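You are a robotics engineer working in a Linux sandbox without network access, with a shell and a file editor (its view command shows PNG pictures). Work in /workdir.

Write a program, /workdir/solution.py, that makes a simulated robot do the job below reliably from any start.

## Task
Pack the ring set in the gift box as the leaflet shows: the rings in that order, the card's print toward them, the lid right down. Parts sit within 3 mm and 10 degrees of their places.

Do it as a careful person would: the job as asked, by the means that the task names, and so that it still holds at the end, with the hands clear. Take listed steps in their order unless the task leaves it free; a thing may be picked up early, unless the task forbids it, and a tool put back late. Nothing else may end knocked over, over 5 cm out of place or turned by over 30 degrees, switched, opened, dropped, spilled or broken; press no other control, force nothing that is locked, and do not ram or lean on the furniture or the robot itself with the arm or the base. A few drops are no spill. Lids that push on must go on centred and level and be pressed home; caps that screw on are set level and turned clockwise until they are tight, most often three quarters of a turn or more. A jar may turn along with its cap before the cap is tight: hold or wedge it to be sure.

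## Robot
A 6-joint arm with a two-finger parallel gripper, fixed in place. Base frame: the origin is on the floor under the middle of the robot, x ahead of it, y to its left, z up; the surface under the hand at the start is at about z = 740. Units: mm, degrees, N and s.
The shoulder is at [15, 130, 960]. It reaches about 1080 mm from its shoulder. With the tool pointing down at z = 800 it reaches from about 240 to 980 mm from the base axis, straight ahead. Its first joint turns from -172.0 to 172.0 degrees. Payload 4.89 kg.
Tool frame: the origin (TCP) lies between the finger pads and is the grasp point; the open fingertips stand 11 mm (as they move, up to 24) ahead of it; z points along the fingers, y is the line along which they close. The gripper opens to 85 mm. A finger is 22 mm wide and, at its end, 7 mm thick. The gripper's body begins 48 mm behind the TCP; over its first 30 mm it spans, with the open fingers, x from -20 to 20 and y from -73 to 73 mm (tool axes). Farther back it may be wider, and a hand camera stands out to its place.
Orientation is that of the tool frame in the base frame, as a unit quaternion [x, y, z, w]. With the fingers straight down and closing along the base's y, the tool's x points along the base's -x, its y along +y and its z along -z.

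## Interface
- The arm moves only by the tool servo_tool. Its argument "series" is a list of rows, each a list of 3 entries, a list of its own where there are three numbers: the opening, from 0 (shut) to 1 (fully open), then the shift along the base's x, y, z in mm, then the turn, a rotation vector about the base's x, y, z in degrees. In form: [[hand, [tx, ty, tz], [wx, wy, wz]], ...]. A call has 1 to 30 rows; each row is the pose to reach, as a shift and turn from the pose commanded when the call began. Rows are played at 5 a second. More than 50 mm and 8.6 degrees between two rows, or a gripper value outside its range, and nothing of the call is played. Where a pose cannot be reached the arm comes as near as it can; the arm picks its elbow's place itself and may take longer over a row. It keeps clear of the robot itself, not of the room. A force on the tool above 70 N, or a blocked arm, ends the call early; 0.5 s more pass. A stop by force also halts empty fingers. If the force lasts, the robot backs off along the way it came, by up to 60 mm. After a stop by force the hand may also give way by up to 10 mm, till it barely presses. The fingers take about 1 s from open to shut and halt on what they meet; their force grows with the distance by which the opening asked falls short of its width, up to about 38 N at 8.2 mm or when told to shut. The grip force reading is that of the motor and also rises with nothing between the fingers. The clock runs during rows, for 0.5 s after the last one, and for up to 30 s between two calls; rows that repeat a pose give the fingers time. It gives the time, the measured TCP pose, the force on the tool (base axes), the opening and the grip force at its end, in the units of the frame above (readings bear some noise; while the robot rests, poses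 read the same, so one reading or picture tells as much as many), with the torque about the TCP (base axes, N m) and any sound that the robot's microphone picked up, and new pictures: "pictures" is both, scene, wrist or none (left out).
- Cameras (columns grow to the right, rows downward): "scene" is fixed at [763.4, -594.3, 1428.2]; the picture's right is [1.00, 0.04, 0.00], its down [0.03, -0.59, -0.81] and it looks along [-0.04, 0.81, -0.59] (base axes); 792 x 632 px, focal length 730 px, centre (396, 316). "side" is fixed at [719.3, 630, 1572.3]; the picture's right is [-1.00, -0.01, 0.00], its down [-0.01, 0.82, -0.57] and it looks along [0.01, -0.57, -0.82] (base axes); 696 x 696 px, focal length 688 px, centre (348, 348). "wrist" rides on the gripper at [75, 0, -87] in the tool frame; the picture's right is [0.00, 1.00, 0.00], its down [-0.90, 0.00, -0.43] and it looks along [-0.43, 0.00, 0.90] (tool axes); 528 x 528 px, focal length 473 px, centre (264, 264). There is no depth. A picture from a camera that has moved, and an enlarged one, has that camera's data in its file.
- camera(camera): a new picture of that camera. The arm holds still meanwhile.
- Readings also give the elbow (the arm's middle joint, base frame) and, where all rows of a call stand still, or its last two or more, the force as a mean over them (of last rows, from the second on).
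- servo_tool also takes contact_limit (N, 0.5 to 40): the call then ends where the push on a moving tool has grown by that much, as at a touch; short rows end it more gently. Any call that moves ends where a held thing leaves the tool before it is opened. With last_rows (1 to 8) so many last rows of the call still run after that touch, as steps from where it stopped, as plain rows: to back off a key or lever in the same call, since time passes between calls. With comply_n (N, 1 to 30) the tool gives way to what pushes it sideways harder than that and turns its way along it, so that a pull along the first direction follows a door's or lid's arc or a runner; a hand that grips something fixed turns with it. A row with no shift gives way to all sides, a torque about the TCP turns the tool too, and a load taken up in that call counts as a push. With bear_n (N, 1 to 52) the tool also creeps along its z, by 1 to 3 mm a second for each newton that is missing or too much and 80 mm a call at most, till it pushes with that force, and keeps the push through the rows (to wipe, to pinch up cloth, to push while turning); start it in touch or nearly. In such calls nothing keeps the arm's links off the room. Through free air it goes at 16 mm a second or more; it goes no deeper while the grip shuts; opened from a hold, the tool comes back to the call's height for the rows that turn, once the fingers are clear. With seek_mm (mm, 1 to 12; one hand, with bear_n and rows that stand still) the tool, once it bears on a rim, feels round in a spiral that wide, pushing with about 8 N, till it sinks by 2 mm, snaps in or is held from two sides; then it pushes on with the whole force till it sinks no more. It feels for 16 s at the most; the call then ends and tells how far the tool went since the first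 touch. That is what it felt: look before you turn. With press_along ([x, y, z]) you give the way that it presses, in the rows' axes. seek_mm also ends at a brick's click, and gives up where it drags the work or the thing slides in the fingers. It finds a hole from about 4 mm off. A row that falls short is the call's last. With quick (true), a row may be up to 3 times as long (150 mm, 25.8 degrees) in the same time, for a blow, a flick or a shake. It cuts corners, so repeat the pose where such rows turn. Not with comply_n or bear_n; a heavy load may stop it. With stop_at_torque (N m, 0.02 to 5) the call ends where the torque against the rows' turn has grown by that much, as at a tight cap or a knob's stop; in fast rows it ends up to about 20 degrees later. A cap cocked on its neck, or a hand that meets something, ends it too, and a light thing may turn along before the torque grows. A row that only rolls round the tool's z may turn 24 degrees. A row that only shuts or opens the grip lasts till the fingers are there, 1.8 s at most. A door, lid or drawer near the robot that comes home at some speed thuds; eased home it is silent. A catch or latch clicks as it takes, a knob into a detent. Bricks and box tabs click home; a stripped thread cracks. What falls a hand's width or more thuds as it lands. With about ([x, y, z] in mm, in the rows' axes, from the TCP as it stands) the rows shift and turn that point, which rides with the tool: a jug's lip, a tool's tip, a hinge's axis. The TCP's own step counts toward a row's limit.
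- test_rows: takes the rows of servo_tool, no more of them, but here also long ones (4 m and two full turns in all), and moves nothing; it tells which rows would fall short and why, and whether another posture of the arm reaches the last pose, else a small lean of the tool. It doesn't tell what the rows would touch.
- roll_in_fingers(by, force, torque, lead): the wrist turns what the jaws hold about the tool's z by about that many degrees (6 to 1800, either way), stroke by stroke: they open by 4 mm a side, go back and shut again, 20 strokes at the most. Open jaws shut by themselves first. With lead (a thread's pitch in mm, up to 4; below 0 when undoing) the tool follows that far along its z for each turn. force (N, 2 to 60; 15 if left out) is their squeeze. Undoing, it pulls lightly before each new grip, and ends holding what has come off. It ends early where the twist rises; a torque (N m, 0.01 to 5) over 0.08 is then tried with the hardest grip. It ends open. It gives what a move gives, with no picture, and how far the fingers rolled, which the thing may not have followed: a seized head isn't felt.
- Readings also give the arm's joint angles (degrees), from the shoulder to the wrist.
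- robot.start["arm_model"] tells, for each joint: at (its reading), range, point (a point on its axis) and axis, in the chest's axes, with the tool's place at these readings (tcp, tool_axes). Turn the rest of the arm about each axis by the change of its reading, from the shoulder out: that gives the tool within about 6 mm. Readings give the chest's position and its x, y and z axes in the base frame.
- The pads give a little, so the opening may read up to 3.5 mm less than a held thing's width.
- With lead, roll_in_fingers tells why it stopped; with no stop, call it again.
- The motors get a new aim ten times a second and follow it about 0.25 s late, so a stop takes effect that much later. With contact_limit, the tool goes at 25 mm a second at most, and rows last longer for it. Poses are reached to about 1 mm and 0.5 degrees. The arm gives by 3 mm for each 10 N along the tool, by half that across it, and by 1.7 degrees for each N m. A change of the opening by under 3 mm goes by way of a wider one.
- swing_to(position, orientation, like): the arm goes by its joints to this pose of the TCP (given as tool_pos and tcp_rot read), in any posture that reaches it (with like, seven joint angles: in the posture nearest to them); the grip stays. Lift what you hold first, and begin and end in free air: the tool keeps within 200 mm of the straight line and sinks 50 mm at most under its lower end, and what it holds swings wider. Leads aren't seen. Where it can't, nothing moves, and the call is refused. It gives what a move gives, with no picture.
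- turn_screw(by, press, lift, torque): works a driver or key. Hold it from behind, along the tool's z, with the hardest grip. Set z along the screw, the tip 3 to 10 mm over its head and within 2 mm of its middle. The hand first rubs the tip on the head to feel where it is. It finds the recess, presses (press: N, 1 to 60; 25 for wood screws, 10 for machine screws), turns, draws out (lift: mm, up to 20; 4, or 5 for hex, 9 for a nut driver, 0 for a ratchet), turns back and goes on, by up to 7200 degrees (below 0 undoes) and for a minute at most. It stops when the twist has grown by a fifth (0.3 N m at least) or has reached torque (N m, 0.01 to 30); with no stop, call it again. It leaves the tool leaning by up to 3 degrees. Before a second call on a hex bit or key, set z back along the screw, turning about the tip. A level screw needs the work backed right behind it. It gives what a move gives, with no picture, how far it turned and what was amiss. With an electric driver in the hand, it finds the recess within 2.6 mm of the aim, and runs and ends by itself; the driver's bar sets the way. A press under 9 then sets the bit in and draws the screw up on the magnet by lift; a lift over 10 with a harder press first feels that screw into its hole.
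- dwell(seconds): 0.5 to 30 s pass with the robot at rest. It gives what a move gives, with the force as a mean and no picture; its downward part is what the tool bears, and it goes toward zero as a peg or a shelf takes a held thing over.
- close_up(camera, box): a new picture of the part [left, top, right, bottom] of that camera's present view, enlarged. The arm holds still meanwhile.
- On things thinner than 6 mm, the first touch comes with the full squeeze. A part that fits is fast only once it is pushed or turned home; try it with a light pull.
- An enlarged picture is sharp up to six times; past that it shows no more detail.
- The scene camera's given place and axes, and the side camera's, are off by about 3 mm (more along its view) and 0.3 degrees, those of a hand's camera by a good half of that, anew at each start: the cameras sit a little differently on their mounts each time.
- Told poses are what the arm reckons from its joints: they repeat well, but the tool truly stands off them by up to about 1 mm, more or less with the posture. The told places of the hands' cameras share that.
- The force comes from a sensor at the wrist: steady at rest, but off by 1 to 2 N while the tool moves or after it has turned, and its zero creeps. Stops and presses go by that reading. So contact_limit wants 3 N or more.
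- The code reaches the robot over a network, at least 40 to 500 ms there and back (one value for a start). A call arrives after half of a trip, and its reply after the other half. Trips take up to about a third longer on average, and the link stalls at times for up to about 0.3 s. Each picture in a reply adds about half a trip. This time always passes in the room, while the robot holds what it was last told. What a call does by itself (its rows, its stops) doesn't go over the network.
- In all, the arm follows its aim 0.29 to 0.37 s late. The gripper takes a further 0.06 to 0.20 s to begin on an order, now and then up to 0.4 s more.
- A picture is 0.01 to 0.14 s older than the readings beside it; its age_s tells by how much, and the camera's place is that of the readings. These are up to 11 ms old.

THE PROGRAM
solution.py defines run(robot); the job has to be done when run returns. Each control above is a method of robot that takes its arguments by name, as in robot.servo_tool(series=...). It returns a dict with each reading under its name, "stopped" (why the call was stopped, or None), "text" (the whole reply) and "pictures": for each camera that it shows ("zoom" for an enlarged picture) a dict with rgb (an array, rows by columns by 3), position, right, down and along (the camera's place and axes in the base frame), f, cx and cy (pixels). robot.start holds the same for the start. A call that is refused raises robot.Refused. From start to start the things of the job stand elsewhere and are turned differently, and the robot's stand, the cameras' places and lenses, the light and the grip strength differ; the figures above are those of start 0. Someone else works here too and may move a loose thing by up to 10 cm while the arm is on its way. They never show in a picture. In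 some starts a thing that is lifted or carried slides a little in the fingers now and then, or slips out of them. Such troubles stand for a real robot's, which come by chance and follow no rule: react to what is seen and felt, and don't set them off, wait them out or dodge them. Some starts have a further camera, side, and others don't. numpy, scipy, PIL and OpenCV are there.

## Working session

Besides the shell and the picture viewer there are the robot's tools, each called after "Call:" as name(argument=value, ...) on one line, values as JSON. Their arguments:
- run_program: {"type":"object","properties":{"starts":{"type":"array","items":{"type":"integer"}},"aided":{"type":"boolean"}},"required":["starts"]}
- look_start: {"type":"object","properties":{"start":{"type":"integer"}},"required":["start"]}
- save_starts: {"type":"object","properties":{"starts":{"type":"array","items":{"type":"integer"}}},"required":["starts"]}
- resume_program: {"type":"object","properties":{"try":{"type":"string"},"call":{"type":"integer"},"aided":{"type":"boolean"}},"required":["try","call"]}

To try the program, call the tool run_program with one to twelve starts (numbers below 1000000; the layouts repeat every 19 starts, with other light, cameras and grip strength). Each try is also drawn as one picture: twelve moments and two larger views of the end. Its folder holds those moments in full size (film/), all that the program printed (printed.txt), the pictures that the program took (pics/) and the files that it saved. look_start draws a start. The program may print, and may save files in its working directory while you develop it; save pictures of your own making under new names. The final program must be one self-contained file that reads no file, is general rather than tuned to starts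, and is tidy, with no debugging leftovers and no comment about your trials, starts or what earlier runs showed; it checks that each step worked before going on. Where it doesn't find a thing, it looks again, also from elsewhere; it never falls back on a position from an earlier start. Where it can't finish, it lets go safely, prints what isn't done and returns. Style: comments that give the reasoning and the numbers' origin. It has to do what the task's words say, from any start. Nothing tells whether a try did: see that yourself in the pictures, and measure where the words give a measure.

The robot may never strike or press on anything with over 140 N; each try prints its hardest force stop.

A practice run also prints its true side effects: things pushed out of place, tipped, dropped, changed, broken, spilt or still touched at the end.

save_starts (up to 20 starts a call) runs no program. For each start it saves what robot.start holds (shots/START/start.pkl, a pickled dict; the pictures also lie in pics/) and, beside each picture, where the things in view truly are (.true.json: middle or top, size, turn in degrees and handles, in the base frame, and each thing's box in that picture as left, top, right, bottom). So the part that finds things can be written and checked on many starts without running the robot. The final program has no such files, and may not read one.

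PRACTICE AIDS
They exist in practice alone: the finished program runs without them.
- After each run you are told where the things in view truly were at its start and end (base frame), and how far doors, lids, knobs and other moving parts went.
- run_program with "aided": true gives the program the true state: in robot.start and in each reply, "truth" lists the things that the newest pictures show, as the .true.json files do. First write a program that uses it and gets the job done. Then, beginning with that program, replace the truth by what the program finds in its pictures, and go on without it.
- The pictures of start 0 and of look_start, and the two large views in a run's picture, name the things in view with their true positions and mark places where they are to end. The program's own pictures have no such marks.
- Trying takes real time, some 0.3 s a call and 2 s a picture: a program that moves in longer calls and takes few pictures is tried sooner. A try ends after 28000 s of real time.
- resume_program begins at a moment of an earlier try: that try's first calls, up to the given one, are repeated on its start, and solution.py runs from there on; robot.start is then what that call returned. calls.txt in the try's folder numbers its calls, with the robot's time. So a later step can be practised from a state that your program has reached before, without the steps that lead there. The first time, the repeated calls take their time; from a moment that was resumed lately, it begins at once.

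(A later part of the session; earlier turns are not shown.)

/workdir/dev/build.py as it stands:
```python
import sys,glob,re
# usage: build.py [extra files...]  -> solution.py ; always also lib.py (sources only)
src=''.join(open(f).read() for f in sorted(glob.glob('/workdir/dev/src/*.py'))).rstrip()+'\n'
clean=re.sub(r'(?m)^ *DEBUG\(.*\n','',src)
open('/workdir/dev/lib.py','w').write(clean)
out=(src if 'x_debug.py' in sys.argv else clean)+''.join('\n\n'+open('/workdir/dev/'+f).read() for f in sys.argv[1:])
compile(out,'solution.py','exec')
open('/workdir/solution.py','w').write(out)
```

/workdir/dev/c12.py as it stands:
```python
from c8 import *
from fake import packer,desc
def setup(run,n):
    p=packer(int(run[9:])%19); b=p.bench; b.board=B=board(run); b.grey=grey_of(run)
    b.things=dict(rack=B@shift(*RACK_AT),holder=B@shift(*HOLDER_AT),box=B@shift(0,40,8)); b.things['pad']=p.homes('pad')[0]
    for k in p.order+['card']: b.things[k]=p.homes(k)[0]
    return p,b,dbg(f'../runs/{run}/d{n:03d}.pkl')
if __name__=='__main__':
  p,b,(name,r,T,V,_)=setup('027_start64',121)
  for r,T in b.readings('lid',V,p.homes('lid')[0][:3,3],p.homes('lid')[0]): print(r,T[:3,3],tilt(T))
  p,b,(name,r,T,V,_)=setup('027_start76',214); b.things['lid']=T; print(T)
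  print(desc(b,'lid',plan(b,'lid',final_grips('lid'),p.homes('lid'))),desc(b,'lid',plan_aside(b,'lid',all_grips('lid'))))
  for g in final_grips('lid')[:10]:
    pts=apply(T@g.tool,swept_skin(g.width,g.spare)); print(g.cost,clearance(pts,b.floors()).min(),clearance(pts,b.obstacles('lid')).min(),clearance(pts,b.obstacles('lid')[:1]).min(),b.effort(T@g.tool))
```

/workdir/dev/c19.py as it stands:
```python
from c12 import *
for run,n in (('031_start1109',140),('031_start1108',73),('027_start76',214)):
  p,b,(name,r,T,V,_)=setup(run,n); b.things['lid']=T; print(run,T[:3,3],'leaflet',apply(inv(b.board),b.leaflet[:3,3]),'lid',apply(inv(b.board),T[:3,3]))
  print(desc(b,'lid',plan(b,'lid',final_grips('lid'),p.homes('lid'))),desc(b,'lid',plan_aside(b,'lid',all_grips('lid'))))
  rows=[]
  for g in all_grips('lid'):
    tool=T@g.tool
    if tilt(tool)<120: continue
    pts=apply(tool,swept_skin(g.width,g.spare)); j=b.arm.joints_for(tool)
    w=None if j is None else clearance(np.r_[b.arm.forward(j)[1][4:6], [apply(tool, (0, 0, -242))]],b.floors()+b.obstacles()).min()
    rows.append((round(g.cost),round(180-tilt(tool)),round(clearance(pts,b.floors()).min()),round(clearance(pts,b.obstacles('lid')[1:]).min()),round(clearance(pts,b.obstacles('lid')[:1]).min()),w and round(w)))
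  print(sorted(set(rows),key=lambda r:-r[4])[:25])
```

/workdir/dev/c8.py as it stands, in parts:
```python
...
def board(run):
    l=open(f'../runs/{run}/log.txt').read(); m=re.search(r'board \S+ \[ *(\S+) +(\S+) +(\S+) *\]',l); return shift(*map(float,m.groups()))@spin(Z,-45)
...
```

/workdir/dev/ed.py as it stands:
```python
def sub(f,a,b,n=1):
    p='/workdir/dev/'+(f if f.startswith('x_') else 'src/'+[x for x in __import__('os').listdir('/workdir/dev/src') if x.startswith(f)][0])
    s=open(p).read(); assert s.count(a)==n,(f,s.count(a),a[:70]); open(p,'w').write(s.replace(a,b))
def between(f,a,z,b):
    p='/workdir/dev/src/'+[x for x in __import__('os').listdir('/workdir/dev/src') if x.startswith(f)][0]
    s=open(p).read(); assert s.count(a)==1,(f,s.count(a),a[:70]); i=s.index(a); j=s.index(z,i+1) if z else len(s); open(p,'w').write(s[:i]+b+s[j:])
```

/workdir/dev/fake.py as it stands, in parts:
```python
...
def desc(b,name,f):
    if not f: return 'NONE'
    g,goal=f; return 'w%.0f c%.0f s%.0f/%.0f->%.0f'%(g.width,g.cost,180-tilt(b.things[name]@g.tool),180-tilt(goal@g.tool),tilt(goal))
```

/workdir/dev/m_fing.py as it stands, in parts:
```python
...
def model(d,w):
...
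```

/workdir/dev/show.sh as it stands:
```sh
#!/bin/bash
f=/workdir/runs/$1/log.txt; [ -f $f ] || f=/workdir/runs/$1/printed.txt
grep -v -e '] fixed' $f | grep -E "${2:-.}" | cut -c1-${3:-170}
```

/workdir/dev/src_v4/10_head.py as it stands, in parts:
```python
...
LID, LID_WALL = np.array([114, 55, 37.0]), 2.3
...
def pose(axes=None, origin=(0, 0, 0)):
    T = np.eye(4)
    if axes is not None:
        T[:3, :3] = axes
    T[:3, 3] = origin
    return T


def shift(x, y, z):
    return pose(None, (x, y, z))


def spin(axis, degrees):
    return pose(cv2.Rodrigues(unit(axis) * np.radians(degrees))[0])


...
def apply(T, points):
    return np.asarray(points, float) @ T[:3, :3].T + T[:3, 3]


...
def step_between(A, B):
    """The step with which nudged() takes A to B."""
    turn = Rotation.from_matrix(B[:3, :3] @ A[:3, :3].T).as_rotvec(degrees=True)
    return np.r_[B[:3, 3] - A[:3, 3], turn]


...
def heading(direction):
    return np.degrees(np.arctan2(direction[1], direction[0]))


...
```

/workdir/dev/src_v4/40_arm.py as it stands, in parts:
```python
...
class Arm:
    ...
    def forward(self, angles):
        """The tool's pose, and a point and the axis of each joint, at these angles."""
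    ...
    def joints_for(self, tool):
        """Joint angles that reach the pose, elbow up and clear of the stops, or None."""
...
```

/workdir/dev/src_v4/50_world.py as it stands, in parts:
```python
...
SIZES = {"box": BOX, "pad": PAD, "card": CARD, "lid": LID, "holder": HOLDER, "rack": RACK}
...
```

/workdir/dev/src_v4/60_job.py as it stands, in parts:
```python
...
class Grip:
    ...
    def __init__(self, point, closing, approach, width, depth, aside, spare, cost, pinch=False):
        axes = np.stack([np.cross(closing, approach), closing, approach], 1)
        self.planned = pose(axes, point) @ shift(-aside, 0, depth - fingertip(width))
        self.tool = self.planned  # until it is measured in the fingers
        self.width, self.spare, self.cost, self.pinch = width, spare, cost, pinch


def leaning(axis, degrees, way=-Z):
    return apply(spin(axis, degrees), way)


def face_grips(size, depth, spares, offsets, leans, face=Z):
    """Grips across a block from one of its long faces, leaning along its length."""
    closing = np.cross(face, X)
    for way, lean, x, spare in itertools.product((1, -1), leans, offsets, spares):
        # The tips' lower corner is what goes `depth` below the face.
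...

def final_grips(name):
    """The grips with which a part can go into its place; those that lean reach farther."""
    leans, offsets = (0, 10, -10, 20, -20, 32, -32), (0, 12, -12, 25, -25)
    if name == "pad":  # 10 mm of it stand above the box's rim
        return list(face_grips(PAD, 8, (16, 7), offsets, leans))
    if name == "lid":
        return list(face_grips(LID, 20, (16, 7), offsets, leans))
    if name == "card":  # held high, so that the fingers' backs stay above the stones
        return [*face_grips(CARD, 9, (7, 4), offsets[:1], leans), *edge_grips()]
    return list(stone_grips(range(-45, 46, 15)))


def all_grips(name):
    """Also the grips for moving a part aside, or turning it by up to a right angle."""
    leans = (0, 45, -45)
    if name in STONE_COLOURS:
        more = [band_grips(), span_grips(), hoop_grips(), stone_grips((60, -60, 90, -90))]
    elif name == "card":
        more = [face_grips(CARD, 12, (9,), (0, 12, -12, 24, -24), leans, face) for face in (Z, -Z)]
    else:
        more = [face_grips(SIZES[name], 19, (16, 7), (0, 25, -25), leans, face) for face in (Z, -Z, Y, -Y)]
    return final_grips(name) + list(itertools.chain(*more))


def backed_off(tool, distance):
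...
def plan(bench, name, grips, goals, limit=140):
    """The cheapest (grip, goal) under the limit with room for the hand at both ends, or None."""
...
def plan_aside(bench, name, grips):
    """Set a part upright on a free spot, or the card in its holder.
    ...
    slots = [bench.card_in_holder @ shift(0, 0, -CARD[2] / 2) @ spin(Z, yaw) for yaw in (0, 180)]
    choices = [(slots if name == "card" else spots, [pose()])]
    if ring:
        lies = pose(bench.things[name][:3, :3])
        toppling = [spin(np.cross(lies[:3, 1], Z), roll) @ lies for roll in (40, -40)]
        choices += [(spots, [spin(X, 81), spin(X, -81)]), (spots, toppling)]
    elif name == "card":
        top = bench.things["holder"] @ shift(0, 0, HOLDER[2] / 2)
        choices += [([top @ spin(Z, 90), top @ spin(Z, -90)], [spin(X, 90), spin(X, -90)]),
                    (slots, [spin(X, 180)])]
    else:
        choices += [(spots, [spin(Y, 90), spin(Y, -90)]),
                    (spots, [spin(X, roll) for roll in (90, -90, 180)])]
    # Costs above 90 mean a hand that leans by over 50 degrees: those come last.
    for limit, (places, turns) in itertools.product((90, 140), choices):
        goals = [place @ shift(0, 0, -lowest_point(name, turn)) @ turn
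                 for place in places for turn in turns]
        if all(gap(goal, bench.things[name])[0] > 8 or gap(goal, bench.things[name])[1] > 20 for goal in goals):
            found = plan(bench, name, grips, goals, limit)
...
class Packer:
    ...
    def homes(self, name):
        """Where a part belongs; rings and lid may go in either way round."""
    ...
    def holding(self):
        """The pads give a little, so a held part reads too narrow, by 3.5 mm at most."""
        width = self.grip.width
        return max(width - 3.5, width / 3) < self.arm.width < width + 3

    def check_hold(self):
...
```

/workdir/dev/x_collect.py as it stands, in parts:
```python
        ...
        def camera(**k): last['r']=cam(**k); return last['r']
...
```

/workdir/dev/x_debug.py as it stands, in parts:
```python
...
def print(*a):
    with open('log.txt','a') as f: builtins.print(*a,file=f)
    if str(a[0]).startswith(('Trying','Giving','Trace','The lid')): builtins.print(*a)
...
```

View /tmp/m.png

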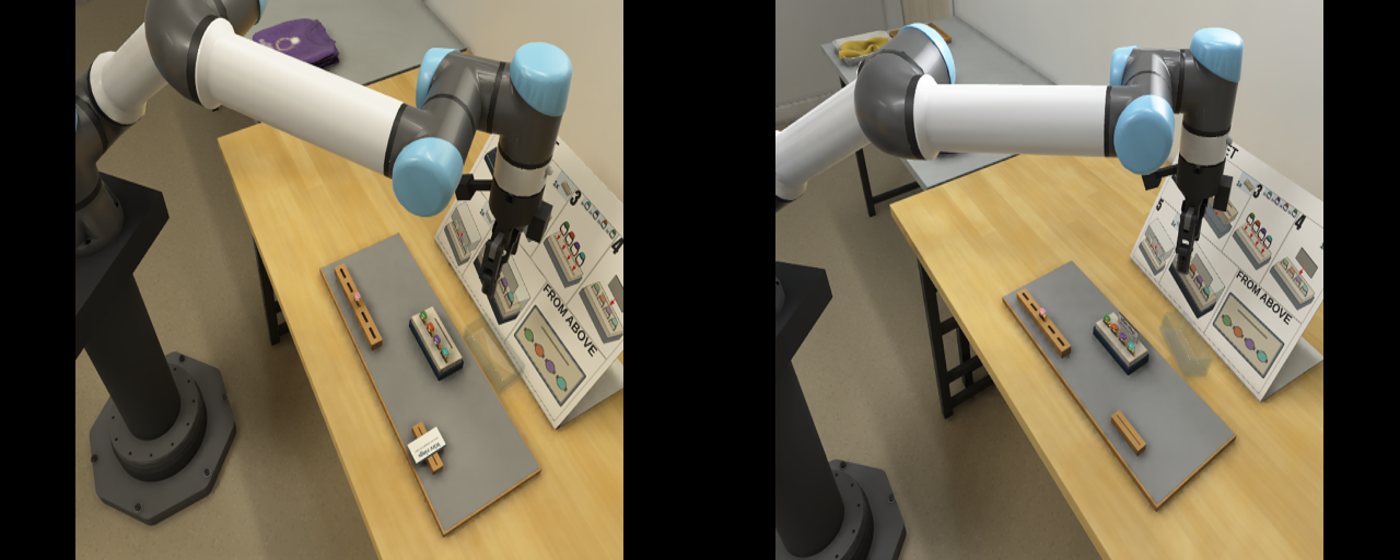

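```bash
cd /workdir/dev; cat > c20.py <<'E'
from c12 import *
np.set_printoptions(precision=1,suppress=True,linewidth=200)
for run,n in (('031_start1108',73),('027_start76',214)):
  p,b,(name,r,T,V,_)=setup(run,n); b.things['lid']=T; a=b.arm
  print(run,a.chest[:3,3],a.model['point'][:2],a.model['range'], T[:3,2])
  for g in list(face_grips(LID,19,(16,),(0,25,-25),(0,30,-30)))[:9]:
    tool=T@g.tool
    swing = heading(tool[:3, 3]) - 10
    angles = np.array([swing, 30, 0, 90, 120, 90, swing - heading(tool[:3, 1]) + 90])
    for i in range(60):
        F, points, axes = a.forward(angles); miss = step_between(F, tool)
        if np.abs(miss).max()<.05: break
        rates = np.c_[np.radians(np.cross(axes, F[:3, 3] - points)), axes].T
        step = np.linalg.lstsq(rates, miss, rcond=1e-6)[0]
        angles = angles + step * min(1, 25 / np.abs(step).max())
    need=next((d for d in range(0,200,4) if a.joints_for(shift(-d,0,0)@tool) is not None),None)
    print(i,tool[:3,3],tool[:3,2],angles,need)
E
python3 c20.py
```

```text
031_start1108 [ -0.1  -0.1 960.1] [[60.0, 0.0, 0.0], [65.4, 137.9, 0.0]] [[-170.0, 170.0], [-95.0, 112.0], [0.0, 0.0], [2.0, 164.0], [-66.0, 273.0], [-170.0, 170.0], [-175.0, 175.0]] [0.2 0.1 1. ]
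59 [966.7 133.4 783.9] [-0.2 -0.1 -1. ] [  1.4  89.5  -0.  -10.   67.6  95.5  67.1] 52
59 [977.2 110.8 784.1] [-0.2 -0.1 -1. ] [  0.1  89.5  -0.  -10.   67.7  95.8  65.8] 60
59 [956.1 156.1 783.7] [-0.2 -0.1 -1. ] [  2.8  89.4  -0.  -10.   67.4  95.2  68.4] 48
59 [971.5 124.6 786.7] [-0.4  0.4 -0.8] [ -5.6  90.    0.  -10.   53.6  71.   58.5] 96
59 [982.1 101.9 786.9] [-0.4  0.4 -0.8] [ -6.8  90.   -0.  -10.   53.2  71.5  57.3] 108
59 [961.  147.2 786.5] [-0.4  0.4 -0.8] [ -4.3  90.   -0.  -10.   54.   70.4  59.7] 88
59 [963.  142.8 786.6] [ 0.  -0.5 -0.8] [  8.8  89.2   0.   -3.4  82.5 122.7  71.3] 16
59 [973.5 120.2 786.7] [ 0.  -0.5 -0.8] [  7.3  86.7   0.    1.9  86.3 122.8  69.5] 16
59 [952.4 165.5 786.4] [ 0.  -0.5 -0.8] [ 10.3  85.5  -0.    4.   85.3 122.6  73.1] 12
027_start76 [  0.1   0.1 960.1] [[60.0, 0.0, 0.0], [14.6, 130.3, 0.0]] [[-170.0, 170.0], [-95.0, 112.0], [0.0, 0.0], [2.0, 164.0], [-66.0, 273.0], [-170.0, 170.0], [-175.0, 175.0]] [ 0.5 -0.2  0.9]
59 [887.4 135.5 809.3] [-0.5  0.2 -0.9] [ -2.7  87.7   0.  -10.   48.1  80.4  82.4] 44
59 [887. 111. 804.] [-0.5  0.2 -0.9] [ -4.2  88.   -0.  -10.   48.2  81.1  81.1] 40
59 [887.7 159.9 814.5] [-0.5  0.2 -0.9] [ -1.2  87.4   0.  -10.   48.   79.6  83.7] 48
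59 [888.6 125.1 809.5] [-0.4  0.7 -0.6] [-10.4  90.2   0.  -10.   41.1  55.3  72.6] 32
59 [888.2 100.7 804.3] [-0.4  0.7 -0.6] [-11.9  90.5   0.  -10.   40.6  56.2  71.2] 32
59 [888.9 149.5 814.8] [-0.4  0.7 -0.6] [ -8.9  90.   -0.  -10.   41.7  54.3  74.1] 28
59 [888.8 144.8 813.8] [-0.4 -0.3 -0.8] [  5.4  87.8  -0.  -10.   49.8 106.4  89.7] 56
59 [888.5 120.4 808.5] [-0.4 -0.3 -0.8] [  4.   88.1   0.  -10.   50.6 107.1  88.3] 48
59 [889.2 169.2 819. ] [-0.4 -0.3 -0.8] [  6.9  87.4  -0.  -10.   49.1 105.7  91. ] 64
```

```bash
cd /workdir/dev; cat > e_tmp.py <<'E'
from ed import *
sub('60','''        self.width, self.spare, self.cost, self.pinch = width, spare, cost, pinch

''','''        self.width, self.spare, self.cost, self.pinch = width, spare, cost, pinch
        self.least = max(width - 3.5, width / 3)  # the pads give, so the opening reads less

    def displaced(self, move, give=0):
        """The same grip elsewhere on the part, as a last resort; it may close `give` farther."""
        other = copy.copy(self)
        other.planned = other.tool = move @ self.tool
        other.cost, other.least = self.cost + 40, self.least - give
        return other

''')
sub('60','''def final_grips(name):''','''def askew_grips(size):
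    """Rolled by 22 degrees, to reach a block that leans away. It may right itself in the grip."""
    wider = size + Y * size[2] / 5
    for grip, roll in itertools.product(face_grips(wider, 15, (16,), (0,), (0, 30, -30)), (22, -22)):
        yield grip.displaced(spin(X, roll), size[2] / 5)


def wall_grips():
    """On one wall of a lid that lies open side up, with no room beside the other."""
    wall = np.array([LID[0], LID_WALL, LID[2]])
    for grip, side in itertools.product(face_grips(wall, 14, (9,), (0,), (0, 25, -25)), (1, -1)):
        yield grip.displaced(shift(0, side * (LID[1] - LID_WALL) / 2, 0))


def final_grips(name):''')
sub('60','''        more = [face_grips(SIZES[name], 19, (16, 7), (0, 25, -25), leans, face) for face in (Z, -Z, Y, -Y)]
''','''        more = [face_grips(SIZES[name], 19, (16, 7), (0, 25, -25), leans, face)
                for face in (Z, -Z, Y, -Y)]
        more += [askew_grips(SIZES[name]), wall_grips() if name == "lid" else ()]
''')
sub('60','''        """The pads give a little, so a held part reads too narrow, by 3.5 mm at most."""
        width = self.grip.width
        return max(width - 3.5, width / 3) < self.arm.width < width + 3
''','''        return self.grip.least < self.arm.width < self.grip.width + 3
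''')
sub('60','''        choices += [([top @ spin(Z, 90), top @ spin(Z, -90)], [spin(X, 90), spin(X, -90)]),
                    (slots, [spin(X, 180)])]
''','''        # Best with its top edge toward the robot, the side to which the hand can lean.
        flat = [spin(Y, -90) @ spin(Z, yaw) for yaw in (90, -90)]
        choices += [([top], flat), ([top @ spin(Z, 180)], flat), (slots, [spin(X, 180)])]
''')
E
python3 e_tmp.py; python3 build.py x_debug.py; python3 c19.py | grep -E "^w|NONE"
cat > c21.py <<'E'
from c12 import *
for n in (49,52,60):
    p,b,(name,r,T,V,_)=setup('031_start1109',n); b.things['card']=T
    for k in range(5):
        f=plan(b,'card',final_grips('card'),p.homes('card'))
        if f: print(n,'final',desc(b,'card',f)); break
        f=plan_aside(b,'card',all_grips('card')); print(n,desc(b,'card',f), f and apply(pose(b.board[:3,:3].T),f[1][:3,2]))
        if not f: break
        b.things['card']=f[1]
E
python3 c21.py; grep -nE "^ *(8[5-9][0-9]|48[0-9]) " ../runs/031_start1109/calls.txt | head -3; head -3 ../runs/031_start1109/calls.txt; ./show.sh 027_start76 '#21[0-9]'
```

```text
NONE w2 c40 s1/0->0
NONE w62 c40 s9/22->0
NONE w62 c40 s14/22->0
49 w60 c38 s16/23->90 [-1.  0.  0.]
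49 final w60 c28 s45/45->0
52 w60 c20 s1/0->90 [-1.  0.  0.]
52 final w60 c28 s45/45->0
60 w60 c24 s46/45->90 [ 1. -0.  0.]
60 final w60 c35 s23/67->0
480:480 994.8 s servo_tool
481:481 995.1 s close_up
482:482 997.6 s servo_tool
1 0.3 s camera
2 1.0 s camera
3 1.6 s camera
[954 1930s] measure lid #210 0.22/4 at [912.4  19.4 780.5] yaw 47.1 tilt 89.9 TRUE [877.0, 139.0, 793.0] 89.0 31
[954 1930s] tumbled lid #211 0.33/4 at [1103.1  -80.7  850.2] yaw -72.8 tilt 164.8 TRUE [877.0, 139.0, 793.0] 89.0 31
[958 1956s] measure lid #212 0.00/2 at [878.5 163.7 764.7] yaw 88.8 tilt 14.1 TRUE [877.0, 139.0, 793.0] 89.0 31
[958 1956s] tumbled lid #213 0.72/2 at [878.1 139.3 792.4] yaw -90.8 tilt 30.2 TRUE [877.0, 139.0, 793.0] 89.0 31
[962 1966s] expect lid #214 0.73/2 at [878.  139.2 792.4] yaw -90.8 tilt 31.0 TRUE [877.0, 139.0, 793.0] 89.0 31 d [ 0.05 -0.09 -0.04 -0.6   0.45  0.28]
[972 2006s] expect lid #215 0.54/2 at [877.8 138.8 793. ] yaw -90.8 tilt 31.0 TRUE [877.0, 139.0, 793.0] 89.0 31 d [ 0.32 -0.5   0.48  0.    0.07  0.02]
```

Call:
resume_program(try="031_start1108", call=476, aided=true)

```text
start 1108: the program ran to its end; ended at 1014 s after 5 calls; force stops 0; side effects: none; picture: runs/032_start1108/film.png
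truly, at the start (base frame, mm): ring pad middle [741.0, 18.0, 763.0], turned 33.0 degrees; green stone ring middle [664.0, 193.0, 766.0], turned 0.0 degrees; orange stone ring middle [592.0, 230.0, 751.0], turned 26.0 degrees; purple stone ring middle [711.0, 134.0, 766.0], turned 53.0 degrees; teal stone ring middle [576.0, 134.0, 744.0], turned -49.0 degrees; care card middle [856.0, -63.0, 771.0], turned -45.0 degrees; clear lid middle [970.0, 78.0, 768.0], turned 54.0 degrees
truly, at the end (base frame, mm): ring pad middle [831.0, 109.0, 767.0], turned -46.0 degrees; green stone ring middle [799.0, 132.0, 781.0], turned -46.0 degrees; orange stone ring middle [817.0, 113.0, 781.0], turned 135.0 degrees; purple stone ring middle [834.0, 95.0, 781.0], turned 134.0 degrees; teal stone ring middle [852.0, 77.0, 781.0], turned -46.0 degrees; care card middle [842.0, 122.0, 783.0], turned -46.0 degrees; clear lid middle [962.0, 132.0, 764.0], turned 115.0 degrees; blue gift box middle [831.0, 110.0, 760.0], turned -46.0 degrees; ring packing board middle [803.0, 82.0, 754.0], turned -45.0 degrees; pink stone ring middle [662.0, 132.0, 772.0], turned -45.0 degrees; ring set leaflet middle [1045.0, 277.0, 873.0], turned -51.0 degrees
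Giving up: no such camera. Not packed: pad, card, lid.
```

Call:
resume_program(try="031_start1109", call=868, aided=true)

```text
start 1109: the program ran to its end; ended at 1892 s after 5 calls; force stops 0; side effects: none; picture: runs/033_start1109/film.png
truly, at the start (base frame, mm): ring pad middle [795.0, -30.0, 763.0], turned 136.0 degrees; green stone ring middle [606.0, 22.0, 754.0], turned -95.0 degrees; orange stone ring middle [527.0, 164.0, 744.0], turned -39.0 degrees; purple stone ring middle [630.0, -12.0, 744.0], turned -49.0 degrees; teal stone ring middle [521.0, 98.0, 754.0], turned -116.0 degrees; care card middle [856.0, -134.0, 771.0], turned -45.0 degrees; clear lid middle [945.0, -28.0, 770.0], turned 137.0 degrees
truly, at the end (base frame, mm): ring pad middle [831.0, 41.0, 767.0], turned -45.0 degrees; green stone ring middle [799.0, 63.0, 781.0], turned -46.0 degrees; orange stone ring middle [817.0, 45.0, 781.0], turned -45.0 degrees; purple stone ring middle [834.0, 27.0, 781.0], turned -45.0 degrees; teal stone ring middle [853.0, 9.0, 781.0], turned -45.0 degrees; care card middle [856.0, -133.0, 765.0], turned -134.0 degrees; clear lid middle [940.0, 62.0, 758.0], turned 139.0 degrees; ring set leaflet middle [991.0, 196.0, 873.0], turned -46.0 degrees; blue gift box middle [832.0, 41.0, 760.0], turned -45.0 degrees; ring packing board middle [804.0, 12.0, 754.0], turned -45.0 degrees; pink stone ring middle [662.0, 61.0, 772.0], turned -45.0 degrees
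Giving up: no such camera. Not packed: pad, card, lid.
```

Call:
resume_program(try="027_start76", call=958, aided=true)

```text
start 76: the program ran to its end; ended at 1964 s after 5 calls; force stops 0; side effects: none; picture: runs/034_start76/film.png
truly, at the start (base frame, mm): ring pad middle [663.0, 325.0, 763.0], turned -81.0 degrees; green stone ring middle [673.0, 59.0, 753.0], turned -134.0 degrees; orange stone ring middle [587.0, 220.0, 750.0], turned -40.0 degrees; purple stone ring middle [720.0, 178.0, 766.0], turned -86.0 degrees; teal stone ring middle [610.0, 149.0, 744.0], turned -40.0 degrees; care card middle [856.0, 8.0, 771.0], turned -45.0 degrees; clear lid middle [1015.0, -16.0, 768.0], turned 11.0 degrees; pink stone ring middle [662.0, 202.0, 772.0], turned -45.0 degrees
truly, at the end (base frame, mm): ring pad middle [832.0, 181.0, 767.0], turned -45.0 degrees; green stone ring middle [800.0, 202.0, 781.0], turned 134.0 degrees; orange stone ring middle [818.0, 185.0, 781.0], turned -45.0 degrees; purple stone ring middle [836.0, 166.0, 781.0], turned -45.0 degrees; teal stone ring middle [854.0, 149.0, 781.0], turned -45.0 degrees; care card middle [844.0, 193.0, 783.0], turned -45.0 degrees; clear lid middle [877.0, 139.0, 793.0], turned 89.0 degrees; blue gift box middle [831.0, 181.0, 760.0], turned -45.0 degrees; ring packing board middle [803.0, 153.0, 754.0], turned -45.0 degrees; pink stone ring middle [662.0, 202.0, 772.0], turned -45.0 degrees; ring set leaflet middle [988.0, 403.0, 873.0], turned -45.0 degrees
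Giving up: no such camera. Not packed: pad, card, lid.
```

```bash
cd /workdir/dev; grep -E "^476 " ../runs/031_start1108/calls.txt; cat x_debug.py
```

```text
476 1005.7 s close_up
import pickle, time, traceback
np.set_printoptions(precision=2,suppress=True,linewidth=200)
_S={'truth':{},'n':0,'calls':0,'last':None}
CAP=800
import builtins
def print(*a):
    with open('log.txt','a') as f: builtins.print(*a,file=f)
    if str(a[0]).startswith(('Trying','Giving','Trace','The lid')): builtins.print(*a)
def _tr(name,T):
    key={'box':'blue gift box','pad':'ring pad','card':'care card','lid':'clear lid'}.get(name,name+' stone ring'); t=_S['truth'].get(key)
    if T is None: return 'none'
    c=apply(T,Z*3.2*(name in STONE_COLOURS)); s='at %s yaw %.1f tilt %.1f'%(c.round(1),heading(T[:3,0]),tilt(T))
    return s+(' TRUE %s %s %s'%(t['centre'],t['yaw'],t['tilt']) if t else '')
def DEBUG(kind,name,*a):
    r=_S['last']; pre='[%d %.0fs] %s %s'%(_S['calls'],r['time'],kind,name)
    if kind in('measure','tumbled','expect','last','held','target'):
        rating,T,views=a[:3]; _S['n']+=1
        print(pre,'#%d'%_S['n'],'%.2f/%d'%(rating,len(views)),_tr(name,T),*(['d',step_between(pose(),inv(a[3])@T)] if len(a)>3 else []))
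        ims=[]
        for v in views:
            im=v.rgb.copy()
            if T is not None:
                P,_,off,cl=find_edges(v,OUTLINES[name],T,.5)
                for p,c in zip(v.project(P),cl): cv2.circle(im,tuple(np.int32(np.round(p*16))),16,(255,0,0) if c>.5 else (0,0,255),-1,cv2.LINE_AA,4)
            ims.append(cv2.resize(im,(im.shape[1]*528//im.shape[0],528)))
        cv2.imwrite('d%03d_%s_%s.jpg'%(_S['n'],kind,name),np.hstack(ims)[...,::-1])
        pickle.dump((kind,name,rating,T,[{k:x for k,x in v.__dict__.items() if k!='lab'} for v in views],a[3:]),open('d%03d.pkl'%_S['n'],'wb'))
    elif kind=='plan':
        cost,p=a[0]
        print(pre,'%.0f'%cost,*([] if p is None else ['w',p[0].width,'spare',p[0].spare,'cost %.0f'%p[0].cost,'slants %.0f %.0f'%(180-tilt(a[1]@p[0].tool),180-tilt(p[1]@p[0].tool)),'goal',p[1][:3,3]]))
    elif kind=='fixed': print(pre,'%.2f'%a[0],step_between(pose(),a[1]))
    else: print(pre,*a,'w',r['gripper_width'],r['finger_force'],'F',r['force'])
class _Proxy:
    def __init__(s,r): s.r=r; s.start=r.start; s.Refused=r.Refused; _S['last']=r.start
    def __getattr__(s,n):
        def f(**k):
            if _S['calls']>CAP: raise KeyError('cap')
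            r=getattr(s.r,n)(**k); _S['calls']+=1
            for t in r.get('truth') or []: _S['truth'][t['name']]=t
            if 'tool_pos' in r: _S['last']=r
            known=('stopped','text','time','tool_pos','tcp_rot','force','wrist_torque','gripper_width','finger_force','joint angles','elbow',"joints allow a turn about the tool's z of",'chest position','chest axes','truth','pictures')
            extra={k:v for k,v in r.items() if k not in known and 'mean' not in k and not k.startswith('stopped')}
            if n=='servo_tool' and (extra or r['stopped']): print('   [%d]'%_S['calls'],'NOTE',(r['stopped'] or '')[:70],extra)
            return r
        return f
_run=run
def run(robot):
    try: _run(_Proxy(robot))
    except Exception: print(traceback.format_exc()[-1500:])
```

```bash
cd /workdir/dev; python3 - <<'E'
s=open('x_debug.py').read()
s=s.replace("def run(robot):\n","def run(robot):\n    if 'wrist' not in (robot.start.get('pictures') or {}) or 'scene' not in robot.start['pictures']:\n        P={}\n        for c in ('scene','wrist','side'):\n            with contextlib.suppress(robot.Refused): P.update(robot.camera(camera=c)['pictures'])\n        robot.start['pictures']=P\n")
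open('x_debug.py','w').write(s)
E
python3 build.py x_debug.py
```

```text
(no output)
```

Call:
resume_program(try="027_start76", call=958, aided=true)

```text
start 76: the program ran to its end; ended at 1990 s after 25 calls; force stops 0; side effects: none; picture: runs/035_start76/film.png
truly, at the start (base frame, mm): ring pad middle [663.0, 325.0, 763.0], turned -81.0 degrees; green stone ring middle [673.0, 59.0, 753.0], turned -134.0 degrees; orange stone ring middle [587.0, 220.0, 750.0], turned -40.0 degrees; purple stone ring middle [720.0, 178.0, 766.0], turned -86.0 degrees; teal stone ring middle [610.0, 149.0, 744.0], turned -40.0 degrees; care card middle [856.0, 8.0, 771.0], turned -45.0 degrees; clear lid middle [1015.0, -16.0, 768.0], turned 11.0 degrees; pink stone ring middle [662.0, 202.0, 772.0], turned -45.0 degrees
truly, at the end (base frame, mm): ring pad middle [832.0, 181.0, 767.0], turned -45.0 degrees; green stone ring middle [800.0, 202.0, 781.0], turned 134.0 degrees; orange stone ring middle [818.0, 185.0, 781.0], turned -45.0 degrees; purple stone ring middle [836.0, 166.0, 781.0], turned -45.0 degrees; teal stone ring middle [854.0, 149.0, 781.0], turned -45.0 degrees; care card middle [844.0, 193.0, 783.0], turned -45.0 degrees; clear lid middle [877.0, 139.0, 793.0], turned 89.0 degrees; blue gift box middle [831.0, 181.0, 760.0], turned -45.0 degrees; ring packing board middle [803.0, 153.0, 754.0], turned -45.0 degrees; pink stone ring middle [662.0, 202.0, 772.0], turned -45.0 degrees; ring set leaflet middle [988.0, 403.0, 873.0], turned -45.0 degrees
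Giving up: the gift box is not to be seen. Not packed: pad, card, lid.
```

Call:
resume_program(try="031_start1109", call=868, aided=true)

```text
start 1109: the program ran to its end; ended at 2776 s after 334 calls; force stops 0; side effects: none; picture: runs/036_start1109/film.png
truly, at the start (base frame, mm): ring pad middle [795.0, -30.0, 763.0], turned 136.0 degrees; green stone ring middle [606.0, 22.0, 754.0], turned -95.0 degrees; orange stone ring middle [527.0, 164.0, 744.0], turned -39.0 degrees; purple stone ring middle [630.0, -12.0, 744.0], turned -49.0 degrees; teal stone ring middle [521.0, 98.0, 754.0], turned -116.0 degrees; care card middle [856.0, -134.0, 771.0], turned -45.0 degrees; clear lid middle [945.0, -28.0, 770.0], turned 137.0 degrees
truly, at the end (base frame, mm): ring pad middle [832.0, 41.0, 767.0], turned -45.0 degrees; green stone ring middle [800.0, 63.0, 781.0], turned -47.0 degrees; orange stone ring middle [818.0, 45.0, 781.0], turned -45.0 degrees; purple stone ring middle [836.0, 27.0, 781.0], turned -45.0 degrees; teal stone ring middle [853.0, 9.0, 781.0], turned -45.0 degrees; care card middle [843.0, 52.0, 783.0], turned -45.0 degrees; clear lid middle [832.0, 41.0, 786.0], turned -45.0 degrees; blue gift box middle [832.0, 41.0, 760.0], turned -45.0 degrees; ring packing board middle [804.0, 12.0, 754.0], turned -45.0 degrees; pink stone ring middle [662.0, 61.0, 772.0], turned -45.0 degrees; ring set leaflet middle [991.0, 196.0, 873.0], turned -46.0 degrees
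The lid is in its place.
```

Call:
resume_program(try="031_start1108", call=476, aided=true)

```text
start 1108: the program ran to its end; ended at 1050 s after 26 calls; force stops 0; side effects: none; picture: runs/037_start1108/film.png
truly, at the start (base frame, mm): ring pad middle [741.0, 18.0, 763.0], turned 33.0 degrees; green stone ring middle [664.0, 193.0, 766.0], turned 0.0 degrees; orange stone ring middle [592.0, 230.0, 751.0], turned 26.0 degrees; purple stone ring middle [711.0, 134.0, 766.0], turned 53.0 degrees; teal stone ring middle [576.0, 134.0, 744.0], turned -49.0 degrees; care card middle [856.0, -63.0, 771.0], turned -45.0 degrees; clear lid middle [970.0, 78.0, 768.0], turned 54.0 degrees
truly, at the end (base frame, mm): ring pad middle [831.0, 109.0, 767.0], turned -46.0 degrees; green stone ring middle [799.0, 132.0, 781.0], turned -46.0 degrees; orange stone ring middle [817.0, 113.0, 781.0], turned 135.0 degrees; purple stone ring middle [834.0, 95.0, 781.0], turned 134.0 degrees; teal stone ring middle [852.0, 77.0, 781.0], turned -46.0 degrees; care card middle [842.0, 122.0, 783.0], turned -46.0 degrees; clear lid middle [962.0, 132.0, 764.0], turned 115.0 degrees; blue gift box middle [831.0, 110.0, 760.0], turned -46.0 degrees; ring packing board middle [803.0, 82.0, 754.0], turned -45.0 degrees; pink stone ring middle [662.0, 132.0, 772.0], turned -45.0 degrees; ring set leaflet middle [1045.0, 277.0, 873.0], turned -51.0 degrees
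Giving up: the gift box is not to be seen. Not packed: pad, card, lid.
```

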